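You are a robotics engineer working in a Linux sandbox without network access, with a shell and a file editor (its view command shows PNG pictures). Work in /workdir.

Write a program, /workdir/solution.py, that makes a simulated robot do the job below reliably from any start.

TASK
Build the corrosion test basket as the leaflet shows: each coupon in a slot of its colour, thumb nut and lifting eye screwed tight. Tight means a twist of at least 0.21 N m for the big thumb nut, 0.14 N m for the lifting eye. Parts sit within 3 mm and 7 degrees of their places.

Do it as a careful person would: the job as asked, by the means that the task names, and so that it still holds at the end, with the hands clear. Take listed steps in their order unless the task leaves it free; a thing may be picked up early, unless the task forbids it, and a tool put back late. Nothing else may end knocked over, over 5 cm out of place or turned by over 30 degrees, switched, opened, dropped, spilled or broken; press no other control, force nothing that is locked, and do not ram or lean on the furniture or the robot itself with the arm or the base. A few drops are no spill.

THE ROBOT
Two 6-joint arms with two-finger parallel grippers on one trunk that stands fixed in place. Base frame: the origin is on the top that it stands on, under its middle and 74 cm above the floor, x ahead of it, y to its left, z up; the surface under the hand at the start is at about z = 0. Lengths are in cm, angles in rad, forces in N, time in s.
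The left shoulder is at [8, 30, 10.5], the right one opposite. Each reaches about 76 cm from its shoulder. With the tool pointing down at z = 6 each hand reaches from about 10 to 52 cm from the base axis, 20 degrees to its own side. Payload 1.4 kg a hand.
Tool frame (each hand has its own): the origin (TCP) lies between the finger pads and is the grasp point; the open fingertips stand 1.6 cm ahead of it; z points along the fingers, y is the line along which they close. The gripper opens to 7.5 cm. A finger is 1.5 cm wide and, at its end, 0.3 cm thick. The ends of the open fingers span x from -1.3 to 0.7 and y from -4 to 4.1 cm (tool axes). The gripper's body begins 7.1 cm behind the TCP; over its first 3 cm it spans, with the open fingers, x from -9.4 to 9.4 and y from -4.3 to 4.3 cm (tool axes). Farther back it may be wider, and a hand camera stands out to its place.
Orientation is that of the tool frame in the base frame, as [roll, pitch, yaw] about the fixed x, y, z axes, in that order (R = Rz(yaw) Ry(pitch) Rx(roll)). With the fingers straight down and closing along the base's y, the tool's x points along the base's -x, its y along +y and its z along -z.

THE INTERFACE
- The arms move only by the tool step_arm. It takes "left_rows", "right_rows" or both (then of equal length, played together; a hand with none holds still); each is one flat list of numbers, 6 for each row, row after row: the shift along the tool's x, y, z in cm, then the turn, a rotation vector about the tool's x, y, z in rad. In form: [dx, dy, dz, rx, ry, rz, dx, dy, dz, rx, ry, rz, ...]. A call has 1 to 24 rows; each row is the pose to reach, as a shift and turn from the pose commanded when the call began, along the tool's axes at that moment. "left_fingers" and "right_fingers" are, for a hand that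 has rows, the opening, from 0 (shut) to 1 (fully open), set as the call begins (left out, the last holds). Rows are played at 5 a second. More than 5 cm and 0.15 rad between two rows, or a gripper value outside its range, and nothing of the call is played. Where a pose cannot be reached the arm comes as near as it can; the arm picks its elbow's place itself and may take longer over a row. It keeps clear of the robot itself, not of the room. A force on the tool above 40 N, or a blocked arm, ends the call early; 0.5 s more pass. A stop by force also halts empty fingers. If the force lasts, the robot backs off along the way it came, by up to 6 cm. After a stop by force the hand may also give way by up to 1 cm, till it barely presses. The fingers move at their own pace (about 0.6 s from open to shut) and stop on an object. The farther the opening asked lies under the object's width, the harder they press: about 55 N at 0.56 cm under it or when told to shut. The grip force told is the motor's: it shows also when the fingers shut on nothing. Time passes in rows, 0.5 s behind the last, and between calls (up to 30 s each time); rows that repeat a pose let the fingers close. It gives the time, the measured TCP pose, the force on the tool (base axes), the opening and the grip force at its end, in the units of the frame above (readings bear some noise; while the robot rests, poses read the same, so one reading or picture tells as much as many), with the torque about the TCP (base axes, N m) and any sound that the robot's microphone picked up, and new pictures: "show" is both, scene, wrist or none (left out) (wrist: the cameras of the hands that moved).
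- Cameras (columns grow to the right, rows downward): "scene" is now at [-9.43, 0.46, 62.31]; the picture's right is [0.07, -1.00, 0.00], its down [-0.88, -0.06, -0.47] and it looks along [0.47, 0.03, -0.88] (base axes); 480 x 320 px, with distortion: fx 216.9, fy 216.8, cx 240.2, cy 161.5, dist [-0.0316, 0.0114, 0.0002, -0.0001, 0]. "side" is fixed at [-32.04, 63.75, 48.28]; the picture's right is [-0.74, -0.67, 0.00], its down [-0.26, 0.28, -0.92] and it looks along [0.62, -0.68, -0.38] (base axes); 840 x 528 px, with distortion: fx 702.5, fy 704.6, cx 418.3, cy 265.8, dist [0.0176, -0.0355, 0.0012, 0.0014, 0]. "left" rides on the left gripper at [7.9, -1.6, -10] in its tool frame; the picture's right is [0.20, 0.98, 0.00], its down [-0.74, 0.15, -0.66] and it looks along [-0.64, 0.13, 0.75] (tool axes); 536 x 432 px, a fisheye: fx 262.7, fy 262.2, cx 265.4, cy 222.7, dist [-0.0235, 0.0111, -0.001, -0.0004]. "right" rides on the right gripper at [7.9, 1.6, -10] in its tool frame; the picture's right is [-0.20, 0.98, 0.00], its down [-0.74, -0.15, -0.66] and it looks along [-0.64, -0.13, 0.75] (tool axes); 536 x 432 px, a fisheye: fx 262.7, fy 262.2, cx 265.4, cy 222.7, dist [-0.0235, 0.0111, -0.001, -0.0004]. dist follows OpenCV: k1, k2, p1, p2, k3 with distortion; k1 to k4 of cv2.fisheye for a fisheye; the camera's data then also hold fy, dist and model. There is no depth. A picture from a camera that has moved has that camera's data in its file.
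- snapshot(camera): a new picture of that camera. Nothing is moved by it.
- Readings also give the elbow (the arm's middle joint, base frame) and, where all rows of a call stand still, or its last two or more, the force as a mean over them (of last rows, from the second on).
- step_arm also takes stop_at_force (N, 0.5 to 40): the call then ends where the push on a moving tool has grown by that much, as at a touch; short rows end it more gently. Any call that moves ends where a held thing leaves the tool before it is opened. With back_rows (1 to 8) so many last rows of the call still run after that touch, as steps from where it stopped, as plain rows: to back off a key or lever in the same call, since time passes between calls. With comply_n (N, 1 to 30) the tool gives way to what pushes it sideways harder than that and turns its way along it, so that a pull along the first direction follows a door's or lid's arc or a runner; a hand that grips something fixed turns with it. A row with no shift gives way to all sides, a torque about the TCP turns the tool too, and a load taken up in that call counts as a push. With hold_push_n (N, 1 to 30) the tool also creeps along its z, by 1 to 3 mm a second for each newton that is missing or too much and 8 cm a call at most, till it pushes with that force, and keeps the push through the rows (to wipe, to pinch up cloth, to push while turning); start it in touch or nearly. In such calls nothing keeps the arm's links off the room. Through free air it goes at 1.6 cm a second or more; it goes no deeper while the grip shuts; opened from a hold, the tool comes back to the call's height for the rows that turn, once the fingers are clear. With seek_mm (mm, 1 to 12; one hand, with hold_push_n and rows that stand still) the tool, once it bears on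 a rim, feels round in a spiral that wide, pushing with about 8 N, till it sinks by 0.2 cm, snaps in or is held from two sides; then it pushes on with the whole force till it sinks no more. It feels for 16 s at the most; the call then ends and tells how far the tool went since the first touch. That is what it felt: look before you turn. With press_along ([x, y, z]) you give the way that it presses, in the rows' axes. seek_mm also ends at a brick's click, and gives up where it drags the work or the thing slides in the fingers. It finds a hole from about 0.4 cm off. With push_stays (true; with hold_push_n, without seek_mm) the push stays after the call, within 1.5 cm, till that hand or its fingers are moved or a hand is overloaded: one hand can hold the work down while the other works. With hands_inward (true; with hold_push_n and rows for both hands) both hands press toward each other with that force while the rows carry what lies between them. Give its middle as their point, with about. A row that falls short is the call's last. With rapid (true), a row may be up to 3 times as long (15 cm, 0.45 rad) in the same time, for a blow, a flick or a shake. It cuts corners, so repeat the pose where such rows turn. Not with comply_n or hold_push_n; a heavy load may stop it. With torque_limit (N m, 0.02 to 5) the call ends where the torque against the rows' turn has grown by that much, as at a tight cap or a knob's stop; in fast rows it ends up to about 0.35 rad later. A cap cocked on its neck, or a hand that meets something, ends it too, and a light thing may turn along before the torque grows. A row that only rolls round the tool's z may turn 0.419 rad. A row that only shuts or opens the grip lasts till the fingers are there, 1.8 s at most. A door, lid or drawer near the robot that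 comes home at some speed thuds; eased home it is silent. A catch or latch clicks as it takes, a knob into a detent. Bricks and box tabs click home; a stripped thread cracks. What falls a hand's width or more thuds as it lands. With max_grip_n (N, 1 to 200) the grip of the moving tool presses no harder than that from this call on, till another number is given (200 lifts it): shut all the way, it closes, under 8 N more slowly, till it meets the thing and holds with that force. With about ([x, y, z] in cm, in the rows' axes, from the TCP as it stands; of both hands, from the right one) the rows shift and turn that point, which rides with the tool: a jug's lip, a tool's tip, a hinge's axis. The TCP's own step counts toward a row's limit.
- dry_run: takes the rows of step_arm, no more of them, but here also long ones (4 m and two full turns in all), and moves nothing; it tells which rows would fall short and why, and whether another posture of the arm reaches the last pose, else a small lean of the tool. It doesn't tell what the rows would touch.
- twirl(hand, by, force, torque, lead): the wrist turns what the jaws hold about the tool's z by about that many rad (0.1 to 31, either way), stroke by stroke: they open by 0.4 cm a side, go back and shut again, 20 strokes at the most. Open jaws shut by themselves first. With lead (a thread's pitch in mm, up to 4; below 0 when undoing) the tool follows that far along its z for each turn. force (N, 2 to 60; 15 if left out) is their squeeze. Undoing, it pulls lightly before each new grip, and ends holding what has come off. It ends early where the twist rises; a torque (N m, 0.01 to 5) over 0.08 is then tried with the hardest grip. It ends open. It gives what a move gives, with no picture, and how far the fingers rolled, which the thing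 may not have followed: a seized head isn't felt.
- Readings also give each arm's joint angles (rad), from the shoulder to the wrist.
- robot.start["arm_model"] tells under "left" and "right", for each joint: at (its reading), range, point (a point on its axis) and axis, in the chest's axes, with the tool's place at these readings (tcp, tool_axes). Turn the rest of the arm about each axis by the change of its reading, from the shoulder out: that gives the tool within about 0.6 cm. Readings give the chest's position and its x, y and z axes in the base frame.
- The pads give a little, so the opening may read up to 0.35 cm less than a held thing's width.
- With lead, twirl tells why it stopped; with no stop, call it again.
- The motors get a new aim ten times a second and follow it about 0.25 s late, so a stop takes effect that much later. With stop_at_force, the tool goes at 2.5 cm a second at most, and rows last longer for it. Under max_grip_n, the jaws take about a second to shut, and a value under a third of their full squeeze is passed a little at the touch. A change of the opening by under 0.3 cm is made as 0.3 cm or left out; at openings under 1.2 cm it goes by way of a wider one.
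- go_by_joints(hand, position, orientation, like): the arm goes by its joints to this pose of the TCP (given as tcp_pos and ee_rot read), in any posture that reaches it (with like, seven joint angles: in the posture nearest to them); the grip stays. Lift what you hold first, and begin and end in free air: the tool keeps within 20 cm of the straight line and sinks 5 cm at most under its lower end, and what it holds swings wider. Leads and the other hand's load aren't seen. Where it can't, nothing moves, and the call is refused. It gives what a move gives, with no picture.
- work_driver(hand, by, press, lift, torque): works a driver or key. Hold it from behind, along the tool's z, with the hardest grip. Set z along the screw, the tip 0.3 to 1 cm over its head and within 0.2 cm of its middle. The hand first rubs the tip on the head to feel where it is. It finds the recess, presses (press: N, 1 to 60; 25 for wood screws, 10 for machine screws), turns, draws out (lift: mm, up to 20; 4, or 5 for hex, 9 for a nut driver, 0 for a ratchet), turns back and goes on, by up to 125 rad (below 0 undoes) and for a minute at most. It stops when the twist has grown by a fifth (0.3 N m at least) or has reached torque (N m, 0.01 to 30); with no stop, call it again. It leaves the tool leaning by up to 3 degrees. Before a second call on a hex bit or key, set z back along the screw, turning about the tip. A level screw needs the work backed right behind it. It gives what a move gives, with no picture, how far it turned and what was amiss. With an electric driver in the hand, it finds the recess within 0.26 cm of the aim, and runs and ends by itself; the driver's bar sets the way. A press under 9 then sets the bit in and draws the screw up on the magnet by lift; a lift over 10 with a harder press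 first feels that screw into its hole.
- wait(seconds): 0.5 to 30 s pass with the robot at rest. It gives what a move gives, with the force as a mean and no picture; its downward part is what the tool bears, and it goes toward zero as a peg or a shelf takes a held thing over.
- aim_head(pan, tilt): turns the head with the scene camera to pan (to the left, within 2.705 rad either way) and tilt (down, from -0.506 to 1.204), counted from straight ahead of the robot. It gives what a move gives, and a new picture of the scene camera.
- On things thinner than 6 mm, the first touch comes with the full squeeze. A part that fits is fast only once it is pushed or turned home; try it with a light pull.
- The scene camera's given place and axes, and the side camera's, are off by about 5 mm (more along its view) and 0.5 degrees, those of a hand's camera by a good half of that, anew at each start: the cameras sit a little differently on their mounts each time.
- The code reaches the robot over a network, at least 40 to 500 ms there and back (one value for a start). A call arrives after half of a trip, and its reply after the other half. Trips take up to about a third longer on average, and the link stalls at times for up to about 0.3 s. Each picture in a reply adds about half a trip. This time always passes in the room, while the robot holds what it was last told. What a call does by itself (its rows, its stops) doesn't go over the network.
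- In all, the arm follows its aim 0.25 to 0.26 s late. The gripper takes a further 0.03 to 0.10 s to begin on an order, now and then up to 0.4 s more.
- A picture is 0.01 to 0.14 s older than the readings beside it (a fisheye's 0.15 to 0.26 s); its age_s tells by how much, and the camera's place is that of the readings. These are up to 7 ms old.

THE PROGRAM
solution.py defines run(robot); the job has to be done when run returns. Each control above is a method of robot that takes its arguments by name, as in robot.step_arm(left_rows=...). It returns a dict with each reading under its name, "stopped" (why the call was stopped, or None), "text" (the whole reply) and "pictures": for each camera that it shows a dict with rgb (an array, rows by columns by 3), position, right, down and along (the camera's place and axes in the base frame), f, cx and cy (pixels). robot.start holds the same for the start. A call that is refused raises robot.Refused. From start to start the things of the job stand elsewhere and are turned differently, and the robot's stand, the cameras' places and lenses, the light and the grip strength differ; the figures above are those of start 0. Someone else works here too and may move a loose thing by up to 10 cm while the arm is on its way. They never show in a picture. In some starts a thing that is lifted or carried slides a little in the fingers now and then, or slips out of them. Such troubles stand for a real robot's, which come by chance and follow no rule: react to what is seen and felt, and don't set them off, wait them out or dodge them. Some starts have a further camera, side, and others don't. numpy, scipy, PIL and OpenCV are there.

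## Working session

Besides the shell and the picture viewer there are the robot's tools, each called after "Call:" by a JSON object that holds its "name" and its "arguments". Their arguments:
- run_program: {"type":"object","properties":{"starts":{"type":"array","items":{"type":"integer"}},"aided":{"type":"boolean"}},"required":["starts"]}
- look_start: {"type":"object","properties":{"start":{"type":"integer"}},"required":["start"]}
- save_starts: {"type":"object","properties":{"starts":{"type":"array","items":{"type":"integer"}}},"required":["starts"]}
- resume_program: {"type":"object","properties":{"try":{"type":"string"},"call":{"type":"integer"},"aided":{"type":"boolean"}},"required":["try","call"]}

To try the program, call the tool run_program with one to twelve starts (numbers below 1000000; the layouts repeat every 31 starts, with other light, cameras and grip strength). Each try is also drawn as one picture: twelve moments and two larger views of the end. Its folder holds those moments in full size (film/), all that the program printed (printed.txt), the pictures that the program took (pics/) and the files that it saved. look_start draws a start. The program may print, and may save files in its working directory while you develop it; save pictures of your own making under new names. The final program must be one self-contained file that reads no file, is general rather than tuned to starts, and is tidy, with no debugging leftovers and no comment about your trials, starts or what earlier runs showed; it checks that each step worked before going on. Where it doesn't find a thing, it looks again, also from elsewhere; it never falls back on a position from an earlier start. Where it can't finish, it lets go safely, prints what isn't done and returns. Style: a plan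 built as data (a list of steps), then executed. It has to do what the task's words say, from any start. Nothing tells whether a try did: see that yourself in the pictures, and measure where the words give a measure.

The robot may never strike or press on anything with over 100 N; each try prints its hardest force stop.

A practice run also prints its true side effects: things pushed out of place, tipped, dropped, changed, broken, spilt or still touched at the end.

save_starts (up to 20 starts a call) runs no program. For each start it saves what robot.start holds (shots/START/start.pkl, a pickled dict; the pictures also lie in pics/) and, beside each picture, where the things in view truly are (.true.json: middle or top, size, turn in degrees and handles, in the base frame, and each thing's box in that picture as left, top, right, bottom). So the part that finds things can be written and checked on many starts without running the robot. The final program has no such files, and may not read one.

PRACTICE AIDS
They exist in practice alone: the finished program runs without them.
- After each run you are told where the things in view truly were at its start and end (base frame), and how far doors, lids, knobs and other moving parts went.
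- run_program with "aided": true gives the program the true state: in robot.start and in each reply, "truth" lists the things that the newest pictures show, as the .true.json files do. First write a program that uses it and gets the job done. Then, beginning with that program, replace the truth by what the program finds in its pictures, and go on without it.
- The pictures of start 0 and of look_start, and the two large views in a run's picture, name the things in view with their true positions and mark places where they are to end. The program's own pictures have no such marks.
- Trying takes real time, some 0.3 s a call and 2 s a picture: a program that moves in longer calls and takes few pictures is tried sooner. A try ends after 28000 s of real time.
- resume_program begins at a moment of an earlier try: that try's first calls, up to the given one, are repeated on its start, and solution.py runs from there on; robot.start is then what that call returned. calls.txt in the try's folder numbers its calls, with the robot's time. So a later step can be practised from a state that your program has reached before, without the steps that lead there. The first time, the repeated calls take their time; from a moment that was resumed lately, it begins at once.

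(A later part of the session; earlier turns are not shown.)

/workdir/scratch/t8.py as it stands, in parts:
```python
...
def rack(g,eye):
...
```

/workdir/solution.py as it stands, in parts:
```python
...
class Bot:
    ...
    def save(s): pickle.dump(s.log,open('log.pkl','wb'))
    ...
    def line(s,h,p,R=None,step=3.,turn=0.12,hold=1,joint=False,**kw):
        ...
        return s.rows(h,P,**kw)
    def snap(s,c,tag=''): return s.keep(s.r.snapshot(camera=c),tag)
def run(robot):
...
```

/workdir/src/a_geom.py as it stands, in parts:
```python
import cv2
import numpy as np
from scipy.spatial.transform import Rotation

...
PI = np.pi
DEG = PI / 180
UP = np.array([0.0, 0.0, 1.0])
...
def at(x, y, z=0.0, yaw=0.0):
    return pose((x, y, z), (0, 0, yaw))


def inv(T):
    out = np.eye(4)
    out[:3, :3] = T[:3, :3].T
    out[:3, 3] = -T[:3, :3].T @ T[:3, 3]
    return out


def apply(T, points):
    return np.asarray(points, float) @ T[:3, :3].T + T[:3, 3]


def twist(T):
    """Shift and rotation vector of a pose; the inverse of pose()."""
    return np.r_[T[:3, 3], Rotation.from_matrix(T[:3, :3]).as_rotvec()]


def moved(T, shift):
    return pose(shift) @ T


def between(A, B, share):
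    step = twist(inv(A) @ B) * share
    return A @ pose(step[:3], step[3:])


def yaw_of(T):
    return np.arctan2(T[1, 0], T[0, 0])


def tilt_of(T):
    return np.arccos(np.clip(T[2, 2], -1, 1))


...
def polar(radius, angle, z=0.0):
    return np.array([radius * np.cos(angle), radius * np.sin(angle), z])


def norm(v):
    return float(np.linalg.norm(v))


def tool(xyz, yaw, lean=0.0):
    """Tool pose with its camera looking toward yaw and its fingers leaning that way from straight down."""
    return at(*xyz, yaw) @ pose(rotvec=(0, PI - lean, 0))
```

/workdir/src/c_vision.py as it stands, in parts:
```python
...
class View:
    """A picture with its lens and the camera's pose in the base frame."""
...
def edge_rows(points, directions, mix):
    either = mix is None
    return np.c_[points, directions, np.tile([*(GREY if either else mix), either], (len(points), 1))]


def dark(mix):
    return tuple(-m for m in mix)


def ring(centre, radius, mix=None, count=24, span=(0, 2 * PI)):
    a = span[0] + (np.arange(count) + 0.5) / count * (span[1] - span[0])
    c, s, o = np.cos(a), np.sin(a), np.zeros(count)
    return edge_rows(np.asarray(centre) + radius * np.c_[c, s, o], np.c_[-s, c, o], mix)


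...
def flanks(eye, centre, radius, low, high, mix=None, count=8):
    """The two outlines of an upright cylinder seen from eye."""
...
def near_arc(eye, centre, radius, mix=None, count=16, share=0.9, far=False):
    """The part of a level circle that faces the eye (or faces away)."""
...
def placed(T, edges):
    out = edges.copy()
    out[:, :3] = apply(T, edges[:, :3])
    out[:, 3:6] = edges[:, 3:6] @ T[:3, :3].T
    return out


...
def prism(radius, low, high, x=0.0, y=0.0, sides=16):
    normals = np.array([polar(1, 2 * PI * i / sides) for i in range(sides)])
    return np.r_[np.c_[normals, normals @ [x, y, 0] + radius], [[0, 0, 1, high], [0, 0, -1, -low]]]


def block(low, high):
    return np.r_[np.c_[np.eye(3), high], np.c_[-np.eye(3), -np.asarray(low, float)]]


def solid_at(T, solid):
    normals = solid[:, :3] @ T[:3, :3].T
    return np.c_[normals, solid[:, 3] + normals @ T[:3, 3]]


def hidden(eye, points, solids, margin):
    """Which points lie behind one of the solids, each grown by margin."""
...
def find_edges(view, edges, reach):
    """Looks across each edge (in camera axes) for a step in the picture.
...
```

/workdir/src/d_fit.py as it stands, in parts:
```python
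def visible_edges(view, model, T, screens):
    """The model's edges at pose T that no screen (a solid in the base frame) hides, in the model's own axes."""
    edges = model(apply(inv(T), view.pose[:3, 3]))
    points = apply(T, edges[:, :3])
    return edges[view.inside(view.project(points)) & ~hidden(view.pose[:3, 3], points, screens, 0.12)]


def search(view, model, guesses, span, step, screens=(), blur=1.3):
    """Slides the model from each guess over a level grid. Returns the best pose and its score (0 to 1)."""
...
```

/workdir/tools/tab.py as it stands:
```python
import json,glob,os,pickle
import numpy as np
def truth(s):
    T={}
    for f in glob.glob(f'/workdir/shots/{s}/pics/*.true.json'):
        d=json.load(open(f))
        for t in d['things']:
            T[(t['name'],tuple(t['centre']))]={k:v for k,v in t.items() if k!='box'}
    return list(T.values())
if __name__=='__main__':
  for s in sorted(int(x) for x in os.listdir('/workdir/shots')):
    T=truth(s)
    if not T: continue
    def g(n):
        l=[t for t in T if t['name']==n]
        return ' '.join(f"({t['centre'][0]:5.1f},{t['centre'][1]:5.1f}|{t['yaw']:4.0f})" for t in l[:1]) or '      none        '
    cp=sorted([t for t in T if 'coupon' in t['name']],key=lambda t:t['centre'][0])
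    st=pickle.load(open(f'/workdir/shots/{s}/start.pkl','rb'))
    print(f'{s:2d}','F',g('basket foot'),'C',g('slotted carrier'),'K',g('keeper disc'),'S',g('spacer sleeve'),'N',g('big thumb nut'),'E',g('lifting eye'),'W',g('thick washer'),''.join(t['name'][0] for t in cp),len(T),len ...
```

View /workdir/scratch/a.png

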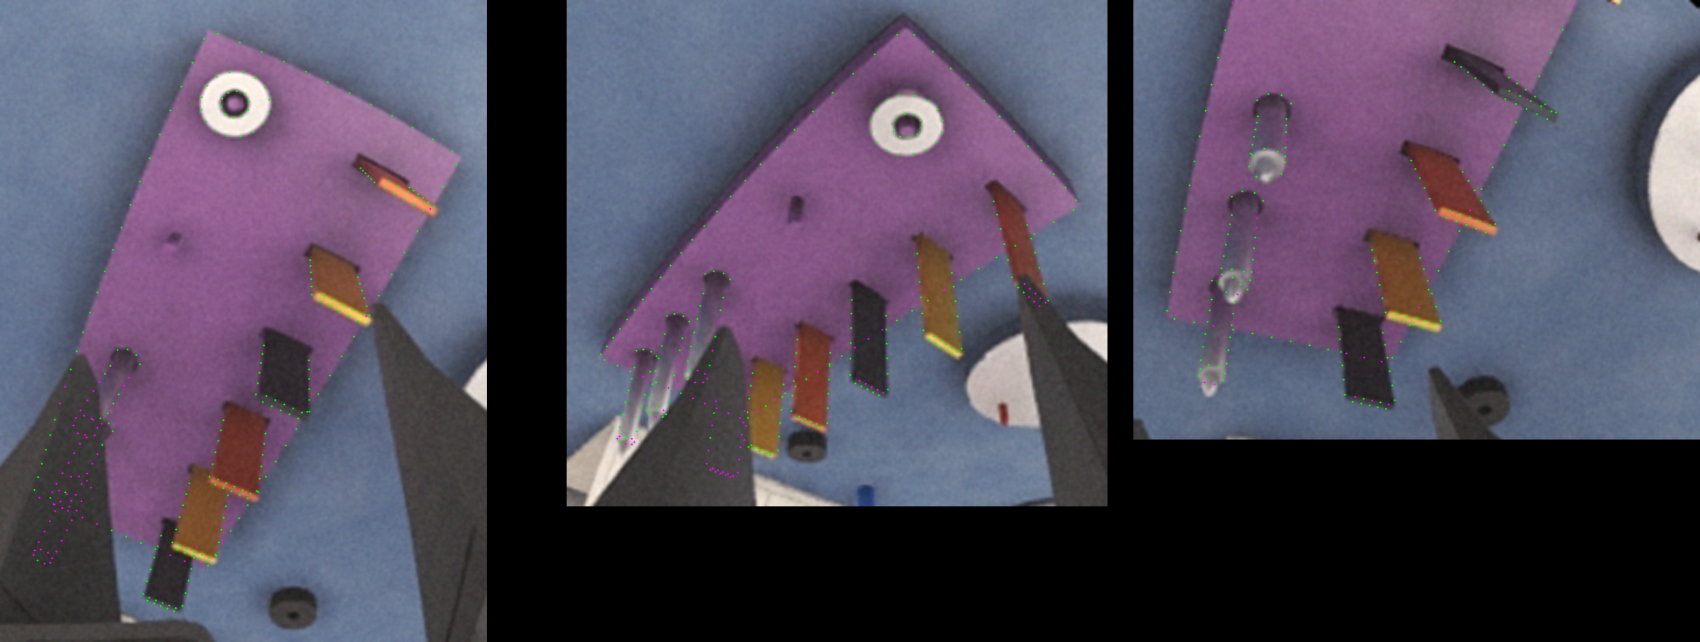

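View /workdir/scratch/m.png

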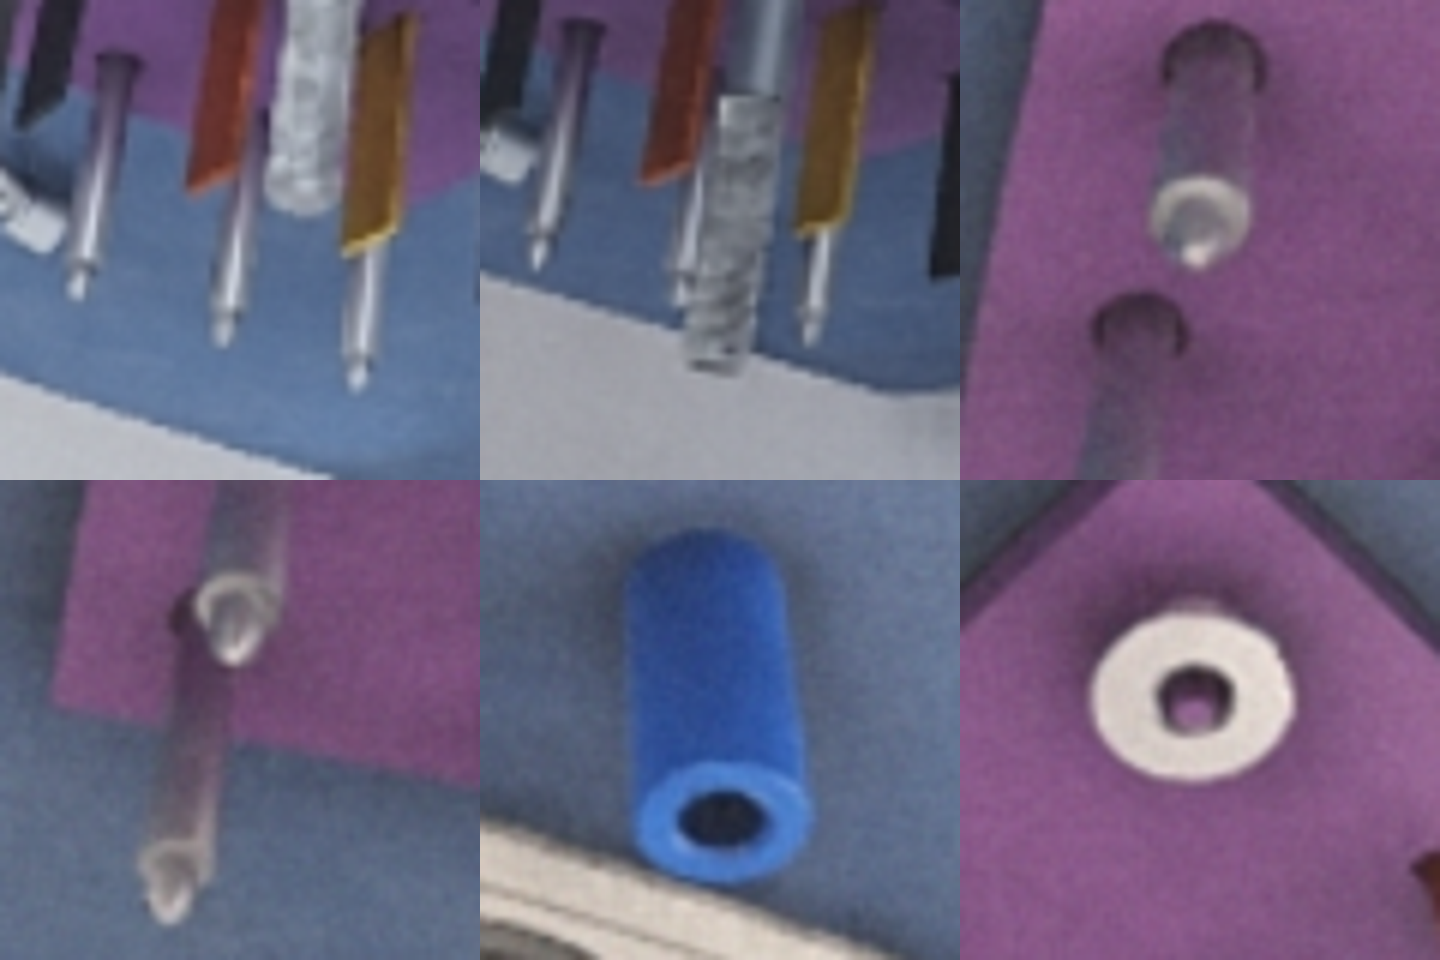

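```bash
cd /workdir
cat > src/b_kin.py <<'E'
# ---------------------------------------------------------------- the arms' build
# Joint angles here: turn, shoulder, elbow, wrist pitch, wrist swing, roll.

SHOULDERS = {"left": np.array([6.0, 30.0, 10.5]), "right": np.array([6.0, -30.0, 10.5])}
UPPER_ARM, FOREARM, FOREARM_BEND, WRIST = 26.4, np.hypot(24.5, 6.0), np.arctan2(6.0, 24.5), 7.4
WRIST_TO_TCP = np.array([4.4, 0.0, 16.63])
POINT_DOWN = np.diag([-1.0, 1.0, -1.0])
JOINT_LOW = np.array([-2.4, -1.0, 0.5, -1.536, -1.45, -2.059])
JOINT_HIGH = np.array([2.4, 2.0, 3.0, 1.536, 1.45, 2.059])


def forward(side, q):
    """Tool pose of joint angles q, or a stack of poses of a stack of angles."""
    turn, shoulder, elbow, wrist, swing, roll = np.asarray(q, float).T
    pitch = shoulder + elbow + wrist - PI
    fore = shoulder + elbow - FOREARM_BEND
    out = 2 + UPPER_ARM * np.sin(shoulder) + FOREARM * np.sin(fore) - WRIST * np.sin(pitch)
    up = UPPER_ARM * np.cos(shoulder) + FOREARM * np.cos(fore) - WRIST * np.cos(pitch)
    R = Rotation.from_euler("ZYX", np.stack([turn, pitch, swing], -1)).as_matrix()
    R = R @ Rotation.from_rotvec(roll[..., None] * UP).as_matrix() @ POINT_DOWN
    T = np.zeros(R.shape[:-2] + (4, 4))
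    T[..., :3, :3], T[..., 3, 3] = R, 1
    T[..., :3, 3] = SHOULDERS[side] + np.stack([out * np.cos(turn), out * np.sin(turn), up], -1) + R @ WRIST_TO_TCP
    return T


def inverse(side, T):
    """Joint angles of a tool pose, limits aside; None beyond the arm's length."""
    x, y, z = T[:3, 3] - T[:3, :3] @ WRIST_TO_TCP - SHOULDERS[side]
    turn = math.atan2(y, x)
    c, s = math.cos(turn), math.sin(turn)
    M = np.array([[c, s, 0], [-s, c, 0], [0, 0, 1]]) @ T[:3, :3] @ POINT_DOWN
    pitch, roll = math.atan2(M[0, 2], M[2, 2]), math.atan2(M[1, 0], M[1, 1])
    swing = math.asin(min(1, max(-1, -M[1, 2])))
    out, up = math.hypot(x, y) - 2 + WRIST * math.sin(pitch), z + WRIST * math.cos(pitch)
    span = math.hypot(out, up)
    if not 5 < span < UPPER_ARM + FOREARM:
        return None
    shoulder = math.atan2(out, up) - math.acos((UPPER_ARM ** 2 + span ** 2 - FOREARM ** 2) / (2 * UPPER_ARM * span))
    elbow = PI + FOREARM_BEND - math.acos((UPPER_ARM ** 2 + FOREARM ** 2 - span ** 2) / (2 * UPPER_ARM * FOREARM))
    return np.array([turn, shoulder, elbow, PI + pitch - shoulder - elbow, swing, roll])


def gravity_torques(q):
    """Rough weight moments (N m) about the shoulder, the elbow and the wrist."""
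    upper = UPPER_ARM * math.sin(q[1])
    fore = FOREARM * math.sin(q[1] + q[2] - FOREARM_BEND)
    hand = -10 * math.sin(q[1] + q[2] + q[3] - PI)
    return 0.098 * np.array([3.2 * upper + 1.95 * fore + hand, 1.95 * fore + hand, hand])


# One finger, with y counted from its pad: the outline that its camera sees, its convex pieces, and balls that fill it.
FINGER_OUTLINE = np.array([[0.647, 2.097, -4.467], [0.648, 0.753, -1.238], [0.654, 0.271, 1.449],
                           [0.616, 0.02, 1.51], [-0.588, -0.033, 1.341], [-4.179, 0.164, -2.624]])
FINGER_KNEE = [(0.68, 0.05, -1.3), (0.68, 0.78, -1.3), (-3.1, 0.05, -1.3), (-3.1, 0.6, -1.3)]
FINGER_PIECES = [FINGER_KNEE + [(0.68, 0, 1.55), (-0.5, 0, 1.55), (0.68, 0.28, 1.55), (-0.5, 0.28, 1.55)],
                 FINGER_KNEE + [(0.9, 0.3, -7.2), (0.8, 2.9, -6), (0.9, 2.8, -7.2), (-9, 0.3, -6), (-9, 1.5, -6)]]
FINGER_BALLS = np.array(
    [(0.5, 0.14, 1.42, 0.18), (-0.3, 0.14, 1.42, 0.18), (0.4, 0.22, 0.7, 0.26), (-0.9, 0.22, 0.7, 0.24)]
    + [(x, 0.28, -0.1, 0.3) for x in (0.4, -0.6, -1.6)] + [(x, 0.38, -1.2, 0.4) for x in (0.3, -0.6, -1.6, -2.6)]
    + [(x, 0.6, -2.3, 0.6) for x in (0.1, -1.1, -2.3, -3.4)] + [(x, 0.9, -3.7, 0.85) for x in (-0.1, -1.7, -3.3, -4.8)]
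    + [(x, 1.35, -5.6, 1.3) for x in (-0.5, -2.5, -4.5)] + [(x, 0.9, -5.5, 0.9) for x in (-6.4, -8, -9.6)])
# The rail, the motors, the camera's stalk and the camera of the right hand.
BODY_BALLS = np.array(
    [(x, y, -8.3, 1.25) for x in (-0.4, -2.6, -5.4, -8.2) for y in (-3.8, -1.9, 0, 1.9, 3.8)]
    + [(-4.4, 0, z, 3.3) for z in (-11.5, -14.5, -17.5)]
    + [(x, 0.6 + 0.12 * x, -12.4 + 0.12 * x, 0.7) for x in (-0.5, 1, 2.5, 4, 5.5)] + [(8.6, 1.75, -10.9, 1.9)])


def hand_balls(side, gap):
    finger = FINGER_BALLS + [0, gap / 2, 0, 0]
    return np.r_[finger, finger * [1, -1, 1, 1], BODY_BALLS * [1, 1 if side == "right" else -1, 1, 1]]


E
sed -i 's/^import cv2/import math\n\nimport cv2/; s/^from scipy.spatial.transform import Rotation/from scipy.spatial import ConvexHull\nfrom scipy.spatial.transform import Rotation/' src/a_geom.py
cat > src/e_parts.py <<'E'
# ---------------------------------------------------------------- the parts
# Each part has its origin in the middle of its underside, z up.

REDDER, BLUER, WARMER = (0.7, -0.7, 0), (-0.7, 0, 0.7), (0.7, 0, -0.7)
AXIS = np.zeros(3)
ROD_TOP = 14.8
SLOT_RADIUS, HOLE_RADIUS, PIN = 3.6, 4.6, polar(4.2, -PI / 2)
HOLE_ANGLES = (90 * DEG, 210 * DEG, 330 * DEG)
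EYE_RING = 3.05


def finger_edges(gap):
    edges = []
    for side in (1, -1):
        corners = (FINGER_OUTLINE + [0, gap / 2, 0]) * [1, side, 1]
        for i, (count, trim) in enumerate(((8, 0.4), (7, 0.3), (1, 0), (3, 0.25), (10, 0.4))):
            edges.append(line(corners[i], corners[i + 1], None, count, trim))
    return np.concatenate(edges)


def hand_solids(gap):
    hulls = [ConvexHull((np.array(piece) + [0, gap / 2, 0]) * [1, side, 1]).equations * [1, 1, 1, -1]
             for piece in FINGER_PIECES for side in (1, -1)]
    return hulls + [block((-10, -6, -20), (1.2, 6, -6.6))]


def unhidden(eye, edges, *solids):
    edges = np.concatenate(edges)
    return edges[~hidden(eye, edges[:, :3], solids, 0.0)]


def rod_edges(eye, low=1.5):
    """The foot's rod from the height low up."""
    return np.r_[flanks(eye, AXIS, 0.4, low, ROD_TOP - 0.2, None, int(1.5 * (ROD_TOP - low)) + 2),
                 near_arc(eye, (0, 0, ROD_TOP), 0.36, None, 4, 0.55, far=True)]


def foot_edges(eye):
    pin = [flanks(eye, PIN, 0.28, 1.2, 2.7, REDDER, 4), near_arc(eye, PIN + 1.2 * UP, 0.28, REDDER, 3, 0.6),
           near_arc(eye, PIN + 2.7 * UP, 0.27, REDDER, 4, 0.6, far=True)]
    plate = unhidden(eye, [ring((0, 0, 1.2), 5.98, RED, 60)] + pin, prism(0.55, 1.3, ROD_TOP))
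    return np.r_[plate, rod_edges(eye)]


def carrier_marks():
    z, inner, outer, half = 1.83, 2.454, 4.747, 0.716
    mark = np.concatenate(
        [line((inner, -half, z), (outer, -half, z), dark(BLUE)), line((outer, half, z), (inner, half, z), dark(BLUE))]
        + [line((x, a, z), (x, b, z), dark(BLUE), 1) for x, a, b in
           ((outer, -half, -0.3), (outer, 0.3, half), (inner, half, 0.3), (inner, -0.3, -half))])
    return np.concatenate([placed(at(0, 0, 0, i * PI / 3), mark) for i in range(6)]
                          + [ring(polar(HOLE_RADIUS, a, z), 0.885, dark(GREY), 16) for a in HOLE_ANGLES]
                          + [ring(PIN + z * UP, 0.735, REDDER, 20), ring((0, 0, 1.8), 5.6, RED, 48)])


CARRIER_MARKS = carrier_marks()


def carrier_edges(eye):
    return np.r_[unhidden(eye, [CARRIER_MARKS], prism(1.3, 1.8, 3.65)), ring((0, 0, 3.6), 0.45, dark(GREY), 12)]


def keeper_edges(eye):
    plate = [ring((0, 0, 0.8), 5.6, RED, 48)] + [ring(polar(HOLE_RADIUS, a, 0.8), 0.4, dark(GREY), 12) for a in HOLE_ANGLES]
    return np.r_[unhidden(eye, plate, prism(1.3, 0.8, 2.45)), ring((0, 0, 2.4), 0.45, dark(GREY), 12),
                 near_arc(eye, (0, 0, 2.4), 1.19, GREY, 6)]


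def tube_edges(eye, radius, height, mix, bore):
    return np.r_[flanks(eye, AXIS, radius, 0, height, mix, max(1, int(2.5 * height))),
                 near_arc(eye, AXIS, radius, mix, 10), near_arc(eye, height * UP, radius, mix, 14, far=True),
                 ring(height * UP, bore, dark(GREY), 10)]


def sleeve_edges(eye):
    return tube_edges(eye, 0.9, 4.0, BLUER, 0.46)


def nut_edges(eye):
    return tube_edges(eye, 1.58, 1.3, dark(BLUE), 0.42)


def washer_edges(eye):
    return np.r_[ring(0.5 * UP, 1.25, GREY, 24), ring(0.5 * UP, 0.5, dark(GREY), 12)]


def guard_edges(eye):
    return np.r_[flanks(eye, AXIS, 0.49, 0.15, 7.0, None, 14), near_arc(eye, 0.05 * UP, 0.45, None, 5, 0.6),
                 near_arc(eye, 7.1 * UP, 0.49, GREY, 5), near_arc(eye, 8.0 * UP, 0.15, None, 1, 0.1, far=True)]


def coupon_edges(eye):
    """The edges of the coupon's outline."""
    half, centre = np.array([1.0, 0.15, 3.5]), 3.5 * UP
    facing = lambda axis, sign: sign * (eye - centre)[axis] > half[axis]
    edges = []
    for along, a, b in ((0, 1, 2), (1, 2, 0), (2, 0, 1)):
        for sa in (1, -1):
            for sb in (1, -1):
                if facing(a, sa) != facing(b, sb):
                    middle, run = centre.copy(), np.eye(3)[along] * half[along]
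                    middle[[a, b]] += sa * half[a], sb * half[b]
                    edges.append(line(middle - run, middle + run, None, (8, 1, 14)[along], 0.2))
    return np.concatenate(edges)


def eye_edges(eye):
    """The collar's outline, and the ring's: a hoop of round bar in the xz plane."""
    a = np.arange(28) * 2 * PI / 28
    radial, along = np.c_[np.cos(a), 0 * a, np.sin(a)], np.c_[-np.sin(a), 0 * a, np.cos(a)]
    core = EYE_RING * UP + 1.3 * radial
    outward = np.cross(along, eye - core)
    outward /= np.linalg.norm(outward, axis=1, keepdims=True)
    hoop = np.r_[edge_rows(core + 0.43 * outward, along, RED), edge_rows(core - 0.43 * outward, -along, RED)]
    face = block((-1.8, -0.45, 1.4), (1.8, 0.45, 2.4))
    collar = [flanks(eye, AXIS, 1.05, 0, 1.4, RED, 5), near_arc(eye, AXIS, 1.05, RED, 10, far=eye[2] < 0)]
    if eye[2] < 0:
        collar[1][:, 3:6] *= -1
    return np.r_[unhidden(eye, [hoop], prism(1.15, -0.1, 1.75)), unhidden(eye, collar, face)]


def rack_edges(eye):
    corners = [(-12.75, -5.45, 2), (12.75, -5.45, 2), (12.75, 5.45, 2), (-12.75, 5.45, 2)]
    return np.concatenate([line(corners[i], corners[(i + 1) % 4], RED, count, 0.4)
                           for i, count in enumerate((40, 20, 40, 20))])


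def cylinder(radius, low, high, x=0.0, y=0.0):
    """A block of a part's shape: middle x and y, half length, half width, corner radius, bottom and top."""
    return x, y, 0, 0, radius, low, high


def slab(half_length, half_width, low, high):
    return 0, 0, half_length, half_width, 0, low, high


KINDS = {
    "foot": (foot_edges, [cylinder(6, 0, 1.2), cylinder(0.4, 1.2, ROD_TOP), cylinder(0.3, 1.2, 2.7, *PIN[:2])]),
    "carrier": (carrier_edges, [cylinder(5.6, 0, 1.8), cylinder(1.2, 1.8, 3.6)]),
    "sleeve": (sleeve_edges, [cylinder(0.9, 0, 4)]),
    "coupon": (coupon_edges, [slab(1, 0.15, 0, 7)]),
    "guard": (guard_edges, [cylinder(0.5, 0, 7.1), cylinder(0.3, 7.1, 8.1)]),
    "keeper": (keeper_edges, [cylinder(5.6, 0, 0.8), cylinder(1.2, 0.8, 2.4)]),
    "washer": (washer_edges, [cylinder(1.25, 0, 0.5)]),
    "nut": (nut_edges, [cylinder(1.6, 0, 1.3)]),
    "eye": (eye_edges, [cylinder(1.05, 0, 1.6), slab(1.75, 0.44, 1.6, 4.8)]),
    "rack": (rack_edges, [slab(12.75, 5.45, 0, 2)]),
}


def distances(points, blocks):
    """Distance from each point to each block; a block's row is followed by its yaw."""
    x, y, half_x, half_y, radius, low, high, yaw = blocks.T
    dx, dy, z = points[..., 0, None] - x, points[..., 1, None] - y, points[..., 2, None]
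    u, v = np.abs(dx * np.cos(yaw) + dy * np.sin(yaw)) - half_x, np.abs(dy * np.cos(yaw) - dx * np.sin(yaw)) - half_y
    level = np.hypot(np.maximum(u, 0), np.maximum(v, 0)) + np.minimum(np.maximum(u, v), 0) - radius
    upright = np.maximum(low - z, z - high)
    return np.hypot(np.maximum(level, 0), np.maximum(upright, 0)) + np.minimum(np.maximum(level, upright), 0)


class Thing:
    """A part or the rack. Its pose is kept relative to what bears it: another thing, a hand, or the bench (None)."""

    def __init__(self, name, kind, local, bearer=None):
        self.name, self.kind, self.local, self.bearer = name, kind, local, bearer
        self.edges, self.shape = KINDS[kind]

    @property
    def pose(self):
        return self.local if self.bearer is None else self.bearer.pose @ self.local

    def solids(self, T):
        return [solid_at(T, prism(r, low, high, x, y) if r else block((-hx, -hy, low), (hx, hy, high)))
                for x, y, hx, hy, r, low, high in self.shape]

    def blocks(self):
        T = self.pose
        if tilt_of(T) > 0.3:
            x, y, z = apply(T, self.shape[-1][-1] / 2 * UP)
            return [(*cylinder(self.shape[-1][-1] / 2 + 0.3, z - 1.3, z + 1.3, x, y), 0)]
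        return [(*apply(T, (x, y, 0))[:2], hx, hy, r, low + T[2, 3], high + T[2, 3], yaw_of(T))
                for x, y, hx, hy, r, low, high in self.shape]

    def balls(self):
        """Balls along the rims of its blocks, in its own axes."""
        balls = []
        for x, y, hx, hy, r, low, high in self.shape:
            size = min(max(hy, r), (high - low) / 2, 0.9)
            count = 1 if r <= size else int(4 * r) + 2
            plan = [polar(r - size, 2 * PI * i / count) for i in range(count)] if r else [(hx - size, 0, 0), (size - hx, 0, 0)]
            for z in np.linspace(low + size, high - size, int((high - low - 2 * size) / 1.2 + 1.8)):
                balls += [(x + px, y + py, z, size) for px, py, _ in plan]
        return np.array(balls)


E
cat > src/f_arm.py <<'E'
# ---------------------------------------------------------------- calibration and motion

class Trouble(Exception):
    """A step did not work out."""


class Calibration:
    """A Kalman filter over both arms' errors and the places of the large things that their cameras see.

    An arm has six joint offsets, three joint compliances and six errors of its camera's mount."""

    ARM_SPREAD = np.r_[[1.5 * DEG] * 6, 0.1 * DEG, 0.15 * DEG, 0.6 * DEG, 0.16, 0.16, 0.32, [0.004] * 3]
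    ARM_MEAN = np.r_[[0] * 6, 0.08 * DEG, 0.1 * DEG, 0.7 * DEG, [0] * 6]
    PLAY = np.diag(np.square([0.09, 0.09, 0.07, 0.003, 0.003, 0.003]))
    LANDMARKS = ("foot", "carrier", "keeper", "rack")

    def __init__(self):
        self.slots = {"left": np.arange(15), "right": np.arange(15, 30)}
        self.slots.update({name: 30 + 3 * i + np.arange(3) for i, name in enumerate(self.LANDMARKS)})
        self.state = np.r_[self.ARM_MEAN, self.ARM_MEAN, np.zeros(12)]
        self.covariance = np.diag(np.r_[self.ARM_SPREAD, self.ARM_SPREAD, np.ones(12)] ** 2)

    def joint_errors(self, side, q, state=None):
        x = (self.state if state is None else state)[self.slots[side]]
        return x[:6] + np.r_[0, x[6:9] * gravity_torques(q), 0, 0]

    def mount_error(self, side, state=None):
        x = (self.state if state is None else state)[self.slots[side]]
        return pose(x[9:12], x[12:])

    def landmark(self, name, state=None):
        x, y, yaw = (self.state if state is None else state)[self.slots[name]]
        return at(x, y, 0, yaw)

    def put(self, name, T, spread=(1.0, 1.0, 0.3)):
        """Starts afresh with a landmark that is new or has moved."""
        slot = self.slots[name]
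        self.state[slot] = T[0, 3], T[1, 3], yaw_of(T)
        self.covariance[slot, :] = self.covariance[:, slot] = 0
        self.covariance[slot, slot] = np.square(spread)

    def jacobian(self, predict, slots):
        back, J = inv(predict(self.state)), np.zeros((6, len(self.state)))
        for i in slots:
            J[:, i] = twist(back @ predict(self.state + 1e-5 * (np.arange(len(self.state)) == i))) / 1e-5
        return J

    def update(self, predict, slots, seen, information, noise, gate=60.0):
        """Takes in that the pose predict(state) was seen; False, and no change, where the two cannot agree."""
        noise = np.linalg.inv(information + 1e-3 * np.eye(6)) + noise
        before = self.state
        for _ in range(2):
            J = self.jacobian(predict, slots)
            surprise = twist(inv(predict(self.state)) @ seen) + J @ (self.state - before)
            expected = J @ self.covariance @ J.T + noise
            gain = self.covariance @ J.T @ np.linalg.inv(expected)
            self.state = before + gain @ surprise
        if surprise @ np.linalg.solve(expected, surprise) > gate:
            self.state = before
            return False
        self.covariance = self.covariance - gain @ expected @ gain.T
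        return True


class Arm:
    """One arm. Poses given to it and told by it are true ones: the calibration is applied here."""

    FRICTION = np.array([5, 9, 10, 10, 9, 6]) * 1e-3
    DITHER = np.array([5, 10, -12, 12, 10, 8]) * 1e-3
    OPEN = 7.5

    def __init__(self, robot, side, calibration):
        self.robot, self.side, self.calibration = robot, side, calibration
        self.take_in(robot.start)
        self.mount = inv(forward(side, self.read)) @ View(robot.start["pictures"][side]).pose
        self.aim, self.aim_known = self.read, False
        self.droop = np.zeros(6)

    def take_in(self, reply):
        T = np.eye(4)
        T[:3, :3] = Rotation.from_euler("xyz", reply[self.side + "_ee_rot"]).as_matrix()
        T[:3, 3] = reply[self.side + "_tcp_pos"]
        self.read = inverse(self.side, T)
        self.gap = reply[self.side + "_finger_gap"]
        self.force = np.array(reply[self.side + "_ft_force"])
        self.torque = np.array(reply[self.side + "_wrist_torque"])

    @property
    def joints(self):
        return self.read + self.calibration.joint_errors(self.side, self.read)

    @property
    def pose(self):
        return forward(self.side, self.joints)

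    def camera(self, state=None):
        q = self.read + self.calibration.joint_errors(self.side, self.read, state)
        return forward(self.side, q) @ self.mount @ self.calibration.mount_error(self.side, state)

    def look(self):
        view = View(self.robot.snapshot(camera=self.side)["pictures"][self.side])
        view.pose = self.camera()
        return view

    def reading_for(self, q):
        return q - self.calibration.joint_errors(self.side, q)

    def slack(self, T):
        """How far the joints stay inside their limits at tool pose T; below zero where it is out of reach."""
        q = inverse(self.side, T)
        if q is None:
            return -1.0
        q = self.reading_for(q)
        return min((q - JOINT_LOW).min(), (JOINT_HIGH - q).min())

    def solve(self, T):
        if self.slack(T) < -0.02:
            raise Trouble(f"the {self.side} arm cannot reach a pose")
        return inverse(self.side, T)

    def play(self, commands, opening=None, **options):
        """Sends joint commands as rows, with more rows between where a step would be too long."""
        rows, last = [], self.aim
        for q in np.clip(commands, JOINT_LOW + 0.002, JOINT_HIGH - 0.002):
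            step = twist(inv(forward(self.side, last)) @ forward(self.side, q))
            count = int(max(norm(step[:3]) / 4.5, norm(step[3:]) / 0.135)) + 1
            rows += [last + (q - last) * (i + 1) / count for i in range(count)]
            last = q
        if opening is not None:
            options[self.side + "_fingers"] = float(np.clip(opening / self.OPEN, 0, 1))
        for first in range(0, len(rows), 24):
            chunk, back = rows[first:first + 24], inv(forward(self.side, self.aim))
            flat = [float(x) for T in forward(self.side, chunk) for x in twist(back @ T)]
            reply = self.robot.step_arm(**{self.side + "_rows": flat}, **options)
            self.take_in(reply)
            self.aim = chunk[-1]
            if reply["stopped"]:
                self.aim, self.aim_known = self.read, False
                return reply["stopped"]
        return None

    def follow(self, path, **options):
        """Goes through true joint angles, leading each joint by what its friction holds back."""
        wanted = np.array([self.reading_for(q) for q in path])
        steps = np.diff(np.r_[[self.read], wanted], axis=0)
        led = wanted + self.FRICTION * np.clip(steps / 0.001, -1, 1)
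        return self.play(np.r_[led, led[-1:], wanted[-1:]] + self.droop, **options)

    def straight(self, T, start=None, pace=1.5, **options):
        """Moves the tool along a straight line, pace cm a row."""
        start = self.pose if start is None else start
        step = twist(inv(start) @ T)
        count = int(max(norm(step[:3]) / pace, norm(step[3:]) / (0.05 * pace))) + 1
        return self.follow([self.solve(between(start, T, (i + 1) / count)) for i in range(count)], **options)

    def miss(self, T, point):
        """How far a point that rides with the tool is from where tool pose T would have it."""
        return apply(self.pose, point) - apply(T, point)

    def settle(self, T, point=AXIS, within=0.06, tries=5):
        """Shakes the joints out of their friction, ever less, until the point is where tool pose T has it."""
        wanted = self.reading_for(self.solve(T))
        for attempt in range(tries):
            turned = norm(twist(inv(T) @ self.pose)[3:])
            if self.aim_known and norm(self.miss(T, point) * [1, 1, 0.5]) < within and turned < 0.3 * within:
                return
            shakes = [size * (-1) ** i * self.DITHER for i, size in enumerate(np.linspace(2.6, 0.6, 9))] + [0, 0]
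            self.play([wanted + self.droop + shake for shake in shakes])
            if self.aim_known:
                self.droop = np.clip(self.droop + (0.8 if attempt == 0 else 0.45) * (wanted - self.read), -0.06, 0.06)
            else:
                self.aim, self.aim_known, self.droop = self.read, True, np.zeros(6)

    def fingers(self, opening, force=200, rows=4):
        return self.play([self.aim] * rows, opening, max_grip_n=force)


E
cat > src/g_bench.py <<'E'
# ---------------------------------------------------------------- what is on the bench

RACK_SEATS = {
    **{f"{metal} coupon {i // 3 + 1}": ("coupon", at(4.2 * i - 10.5, 3.1, 0.4, PI / 2))
       for i, metal in enumerate(("copper", "brass", "steel") * 2)},
    **{f"guard rod {i + 1}": ("guard", at(2.1 + 4.2 * i, -3.1, 0.4)) for i in range(3)},
    "washer": ("washer", at(-10.5, -3.1, 2.8)),
}
FIXTURES = [(*cylinder(200, -5, 0), 0), (*cylinder(6.3, 0, 5.5), 0), (*cylinder(4.8, 0, 14), 0),
            (*cylinder(4.0, 0, 60, -2.0), 0)] + [(*cylinder(5.5, 0, 16, x, y), 0) for x, y, _ in SHOULDERS.values()]


class Bench:
    """The arms, the things as last seen, and ways to look at them and to move among them."""

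    def __init__(self, robot):
        self.robot = robot
        self.calibration = Calibration()
        self.arms = {side: Arm(robot, side, self.calibration) for side in SHOULDERS}
        self.things = {}
        self.furniture = list(FIXTURES)
        self.random = np.random.default_rng(0)

    def add(self, name, T):
        """Notes a thing that stands on the bench."""
        thing = self.things.setdefault(name, Thing(name, name, T))
        thing.local, thing.bearer = T, None
        if name in Calibration.LANDMARKS:
            self.calibration.put(name, T)
        if name == "rack" and "washer" not in self.things:
            self.things.update({part: Thing(part, kind, seat, thing) for part, (kind, seat) in RACK_SEATS.items()})

    def borne_by(self, bearer):
        return [thing for thing in self.things.values() if thing.bearer is bearer]

    def family(self, thing):
        return [thing] + [member for child in self.borne_by(thing) for member in self.family(child)]

    def load_of(self, arm):
        return [member for held in self.borne_by(arm) for member in self.family(held)]

    # ------------------------------------------------------------ seeing

    def screens(self, arm, but=()):
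        """The solids that may hide something from the arm's camera."""
        solids = [solid_at(arm.pose, solid) for solid in hand_solids(arm.gap)]
        return solids + [solid for thing in self.things.values() if thing not in but for solid in thing.solids(thing.pose)]

    def joint_model(self, root, shown):
        """The edges of the shown members of root's family, in root's axes; any member may hide another."""
        back = inv(root.pose)
        members = [(member, back @ member.pose) for member in self.family(root)]

        def model(eye):
            edges = []
            for member, T in members:
                if member in shown:
                    own = placed(T, member.edges(apply(inv(T), eye)))
                    others = [solid for other, S in members if other is not member for solid in other.solids(S)]
                    lifted = own[:, :3] + 0.12 * UP
                    edges.append(own[~hidden(eye, lifted, others, 0.08)])
            return np.concatenate(edges)
        return model

    def calibrate_mount(self, arm, view):
        """Finds the camera's place on the hand from the outline of the open fingers."""
        edges, screens = finger_edges(arm.gap), []
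        camera = lambda state: arm.mount @ self.calibration.mount_error(arm.side, state)
        guess = view.pose @ inv(camera(None))
        found = fit(view, lambda eye: edges, guess, [0.3, 0.3, 0.3, 0.004, 0.004, 0.004], screens, (9, 7, 5, 3, 2, 1.5, 1.5))
        if found.share < 0.7:
            return False
        noise = np.diag(np.square([0.02, 0.01, 0.03, 0.003, 0.003, 0.003]))
        self.calibration.update(lambda state: inv(camera(state)), self.calibration.slots[arm.side][9:],
                                inv(view.pose) @ found.pose, found.information, noise)
        view.pose = arm.camera()
        return True

    def sight(self, arm, view, name, span=0.0, yaws=(0.0,)):
        """Fits a landmark in the view and lets the calibration learn from it.

        Returns its pose as this posture of the arm sees it, which is the one to aim at, or None."""
        thing, calibration = self.things[name], self.calibration
        family = self.family(thing)
        shown = family if name == "rack" else [t for t in family if t.kind in ("foot", "carrier", "keeper")]
        model, screens = self.joint_model(thing, shown), self.screens(arm, family)
        predict = lambda state: inv(arm.camera(state)) @ calibration.landmark(name, state)
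        slots = np.r_[calibration.slots[arm.side], calibration.slots[name]]
        J = calibration.jacobian(predict, slots)
        spread = np.sqrt(np.diag(J @ calibration.covariance @ J.T + 4 * calibration.PLAY))
        guess = calibration.landmark(name)
        heights = (0.0,) if spread[2] < 0.3 else (-1.5 * spread[2], 0.0, 1.5 * spread[2])
        guesses = [guess @ at(0, 0, z, yaw) for z in heights for yaw in yaws]
        span = max(span, 2.5 * spread[:2].max())
        guess, _ = search(view, model, guesses, span, max(0.12, span / 18), screens)
        reaches = (3, 2, 1.5, 1.5) if spread[3:].max() < 0.012 and len(yaws) == 1 else (8, 6, 5, 4, 3, 2, 1.5, 1.5)
        found = fit(view, model, guess, np.maximum(spread, [0.5, 0.5, 0, 0, 0, 0.05]), screens, reaches)
        if found.share < 0.6 or found.count < 30:
            return None
        seen = inv(view.pose) @ found.pose
        if not calibration.update(predict, slots, seen, found.information, calibration.PLAY):
            calibration.put(name, found.pose)
            if not calibration.update(predict, slots, seen, found.information, calibration.PLAY):
                return None
        for landmark in Calibration.LANDMARKS:
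            if landmark in self.things and self.things[landmark].bearer is None:
                self.things[landmark].local = calibration.landmark(landmark)
        view.pose = arm.camera()
        return view.pose @ seen

    # ------------------------------------------------------------ keeping clear

    def obstacles(self, arm, but=()):
        moving = self.load_of(arm) + list(but)
        blocks = [row for thing in self.things.values() if thing not in moving for row in thing.blocks()]
        for other in self.arms.values():
            if other is not arm:
                for x, y, z in apply(other.pose, [(0, 0, -2), (-4.4, 0, -9), (-4.4, 0, -20), (7, 0, -11)]):
                    blocks.append((*cylinder(6, z - 5, z + 6, x, y), 0))
        return np.array(self.furniture + blocks)

    def balls(self, arm, gap=None):
        """The hand and what it holds as balls in the tool's axes."""
        balls = [hand_balls(arm.side, arm.gap if gap is None else gap)]
        for thing in self.load_of(arm):
            own = thing.balls()
            balls.append(np.c_[apply(inv(arm.pose) @ thing.pose, own[:, :3]), own[:, 3]])
        return np.concatenate(balls)

    @staticmethod
    def clearances(poses, balls, blocks):
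        poses = np.asarray(poses)
        points = np.einsum("nij,kj->nki", poses[:, :3, :3], balls[:, :3]) + poses[:, None, :3, 3]
        return (distances(points, blocks).min(2) - balls[:, 3]).min(1)

    def route(self, arm, goal, gap=None, margin=2.0):
        """Joint angles to pass on the way to the tool pose goal: straight there, or by way of places higher up."""
        balls, blocks = self.balls(arm, gap), self.obstacles(arm)
        first, last = arm.joints, arm.solve(goal)
        ends = forward(arm.side, [first, last])
        room = self.clearances(ends, balls, blocks)

        def free(a, b):
            count = int(norm((b - a) * [45, 45, 40, 25, 20, 14]) / 1.2) + 2
            poses = forward(arm.side, np.linspace(a, b, count))
            away = np.linalg.norm(poses[:, None, :3, 3] - ends[:, :3, 3], axis=2)
            needed = np.minimum(margin, (room - 0.25 + 0.2 * away).min(1))
            return all((self.clearances(poses[i::4], balls, blocks) >= needed[i::4]).all() for i in range(min(4, count)))

        def above(T, q, rise):
            for lean in (0, 10, 20, 30, 45, 60):
                raised = moved(T, rise * UP)
                raised[:3, :3] = pose(rotvec=polar(lean * DEG, q[0] - PI / 2))[:3, :3] @ T[:3, :3]
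                if arm.slack(raised) > 0.05:
                    return [inverse(arm.side, raised)]
            return []

        def anywhere(q):
            turn = q[0] + self.random.normal(0, 0.3)
            place = SHOULDERS[arm.side] + polar(self.random.uniform(18, 42), turn, self.random.uniform(8, 22))
            T = tool(place, turn + self.random.uniform(-1, 1), self.random.uniform(0.3, 0.9))
            return [inverse(arm.side, T)] if arm.slack(T) > 0.05 else []

        if free(first, last):
            return [last]
        outs, ins = [first], [last]
        for rise in (2, 4, 7, 11, 16, 22) + (None,) * 40:
            for near, far, T in ((outs, ins, ends[0]), (ins, outs, ends[1])):
                for q in above(T, near[0], rise) if rise else anywhere(near[0]):
                    parents = [i for i, p in enumerate(near) if free(np.ravel(p)[-6:], q)][:1]
                    if not parents:
                        continue
                    near.append(np.r_[near[parents[0]], q])
                    for other in far:
                        if free(q, other[-6:]):
                            a, b = (near[-1], other) if near is outs else (other, near[-1])
                            return list(a.reshape(-1, 6)[1:]) + list(b.reshape(-1, 6)[::-1])
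        raise Trouble(f"the {arm.side} arm finds no free way")

    def go(self, arm, goal, opening=None):
        """Brings the tool to the pose goal, clear of everything."""
        gap = None if opening is None else max(opening, arm.gap)
        path, last = [], arm.joints
        for q in self.route(arm, goal, gap):
            count = int(norm((q - last) * [45, 45, 40, 25, 20, 14]) / 5.0) + 2
            path += list(last + np.outer(0.5 - 0.5 * np.cos(np.arange(1, count + 1) * PI / count), q - last))
            last = q
        stopped = arm.follow(path, opening=opening)
        if stopped:
            raise Trouble(f"the {arm.side} arm was stopped on its way: {stopped}")


E
cat > dev/harness.py <<'E'


# ======== development harness (not part of the final program) ========
import os, pickle, time, traceback, sys
from PIL import Image
np.set_printoptions(precision=2, suppress=True, linewidth=170)
class Dev:
    calls = 0; t = 0; truth = {}; n = 0; logf = None; reply = None
def log(*a):
    if Dev.logf is None: Dev.logf = open('log.txt', 'w')
    print(f'[{Dev.calls:4d} {Dev.t:6.1f}]', *a, file=Dev.logf, flush=True)
def tw(T): return twist(T) * [1, 1, 1, 57.3, 57.3, 57.3]
class Wrapped:
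    def __init__(s, robot): s.r = robot; s.start = robot.start; s.Refused = robot.Refused; s.note(robot.start)
    def note(s, r):
        Dev.t = r.get('time_s', Dev.t); Dev.reply = r
        for t in r.get('truth') or []: Dev.truth.setdefault(t['name'], []); 
        if r.get('truth'):
            for n in {t['name'] for t in r['truth']}: Dev.truth[n] = [t for t in r['truth'] if t['name'] == n]
    def __getattr__(s, name):
        def call(**kw):
            r = getattr(s.r, name)(**kw); Dev.calls += 1; s.note(r)
            extra = [l for l in r['text'].split('\n') if not any(l.startswith(p) for p in ('time_s', 'left_', 'right_', 'chest', 'head', 'left joints', 'right joints', 'pictures', 'truth'))]
            if r.get('stopped') or (extra and name != 'snapshot'): log('  !', name, r.get('stopped'), '|', ' / '.join(extra)[:500])
            return r
        return call
_fit = fit
def fit(view, model, guess, spread, screens=(), *a, **k):
    f = _fit(view, model, guess, spread, screens, *a, **k)
    who = sys._getframe(1); label = who.f_code.co_name + '_' + str(who.f_locals.get('name') or getattr(who.f_locals.get('thing'), 'name', '')).replace(' ', '')
    Dev.n += 1
    log(f'  fit{Dev.n} {label} share {f.share:.2f} n {f.count} moved', tw(inv(guess) @ f.pose))
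    try:
        e = placed(inv(view.pose) @ f.pose, visible_edges(view, model, f.pose, screens))
        uv, _, off, h = find_edges(view, e, 1.5)
        lo = np.maximum(uv.min(0) - 20, 0).astype(int); hi = np.minimum(uv.max(0) + 20, view.rgb.shape[1::-1]).astype(int)
        sc = min(8, 520 / max(hi - lo))
        im = cv2.resize(view.rgb[lo[1]:hi[1], lo[0]:hi[0]].astype(np.uint8), None, fx=sc, fy=sc, interpolation=cv2.INTER_CUBIC)
        for p, ok in zip(uv, (h > 5) & (abs(off) < .6)):
            q = (p - lo + .5) * sc - .5
            cv2.circle(im, (int(q[0] * 16), int(q[1] * 16)), 18, (0, 255, 0) if ok else (255, 0, 255), -1, cv2.LINE_AA, 4)
        cv2.putText(im, f'{Dev.n} {label}', (3, 14), 0, .5, (255, 255, 0), 1)
        os.makedirs('fits', exist_ok=True); Image.fromarray(im).save(f'fits/{Dev.n:03d}.jpg', quality=88)
    except Exception as ex: log('  no overlay', ex)
    return f
class _P(pickle.Pickler):
    def persistent_id(s, o): return 'robot' if isinstance(o, Wrapped) else None
def save_state(obj, tag=''):
    os.makedirs('states', exist_ok=True)
    state = obj
    with open(f'states/{Dev.calls}.pkl', 'wb') as f:
        class P(_P):
            def reducer_override(s, o):
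                if isinstance(o, type) or type(o).__name__ == 'function':
                    if globals().get(o.__name__) is o and o.__name__ != '_lookup' and o.__module__ == __name__: return (getattr, (_NS, o.__name__))
                return NotImplemented
            def persistent_id(s, o): return 'robot' if isinstance(o, Wrapped) else 'ns' if o is _NS else None
        P(f).dump((obj, Dev.calls))
    log('STATE', Dev.calls, tag)
class _NSC:
    def __getattr__(s, n): return globals()[n]
_NS = _NSC()
def load_state(path, robot):
    class U(pickle.Unpickler):
        def persistent_load(s, pid): return robot if pid == 'robot' else _NS
    obj, Dev.calls = U(open(path, 'rb')).load()
    return obj
TRUE_NAMES = {'foot': 'basket foot', 'carrier': 'slotted carrier', 'keeper': 'keeper disc', 'sleeve': 'spacer sleeve', 'nut': 'big thumb nut', 'eye': 'lifting eye', 'washer': 'thick washer'}
def true_pose(name):
    if name == 'rack':
        w = Dev.truth['thick washer'][0]; yaw = (w['yaw'] + 90) * DEG
        return at(*w['centre'][:2], 0, yaw) @ at(10.5, 3.1)
    t = Dev.truth[TRUE_NAMES[name]][0]
    return at(*t['centre'][:2], t['foot_top_z'][0], t['yaw'] * DEG)
def truth_line(*names):
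    return '; '.join(f"{n} {t['centre']} yaw {t['yaw']} tilt {t['tilt']}" for n in names for t in Dev.truth.get(TRUE_NAMES.get(n, n), []))
E
cat > tools/build.sh <<'E'
#!/bin/bash
# build.sh [dev files...]
cd /workdir; cat src/*.py > solution.py
if [ $# -gt 0 ]; then cat dev/harness.py "$@" >> solution.py; fi
python3 -c "import ast;ast.parse(open('/workdir/solution.py').read())"
E
chmod +x tools/build.sh; cat > tools/fits.py <<'E'
import sys,glob
from PIL import Image
run=sorted(glob.glob(f'/workdir/runs/*{sys.argv[1]}*'))[-1]; ids=[]
for a in sys.argv[2:]:
    ids+=list(range(int(a.split('-')[0]),int(a.split('-')[-1])+1))
import os
ims=[Image.open(f'{run}/fits/{i:03d}.jpg') for i in ids if os.path.exists(f'{run}/fits/{i:03d}.jpg')]
S=400 if len(ims)>6 else 520; cols=4 if len(ims)>6 else 3
for i in ims: i.thumbnail((S,S))
rows=[ims[k:k+cols] for k in range(0,len(ims),cols)]
W=Image.new('RGB',(max(sum(i.width for i in r) for r in rows),sum(max(i.height for i in r) for r in rows))); y=0
for r in rows:
    x=0
    for i in r: W.paste(i,(x,y)); x+=i.width
    y+=max(i.height for i in r)
W.save('/workdir/scratch/a.png')
E
```

```text
(no output)
```

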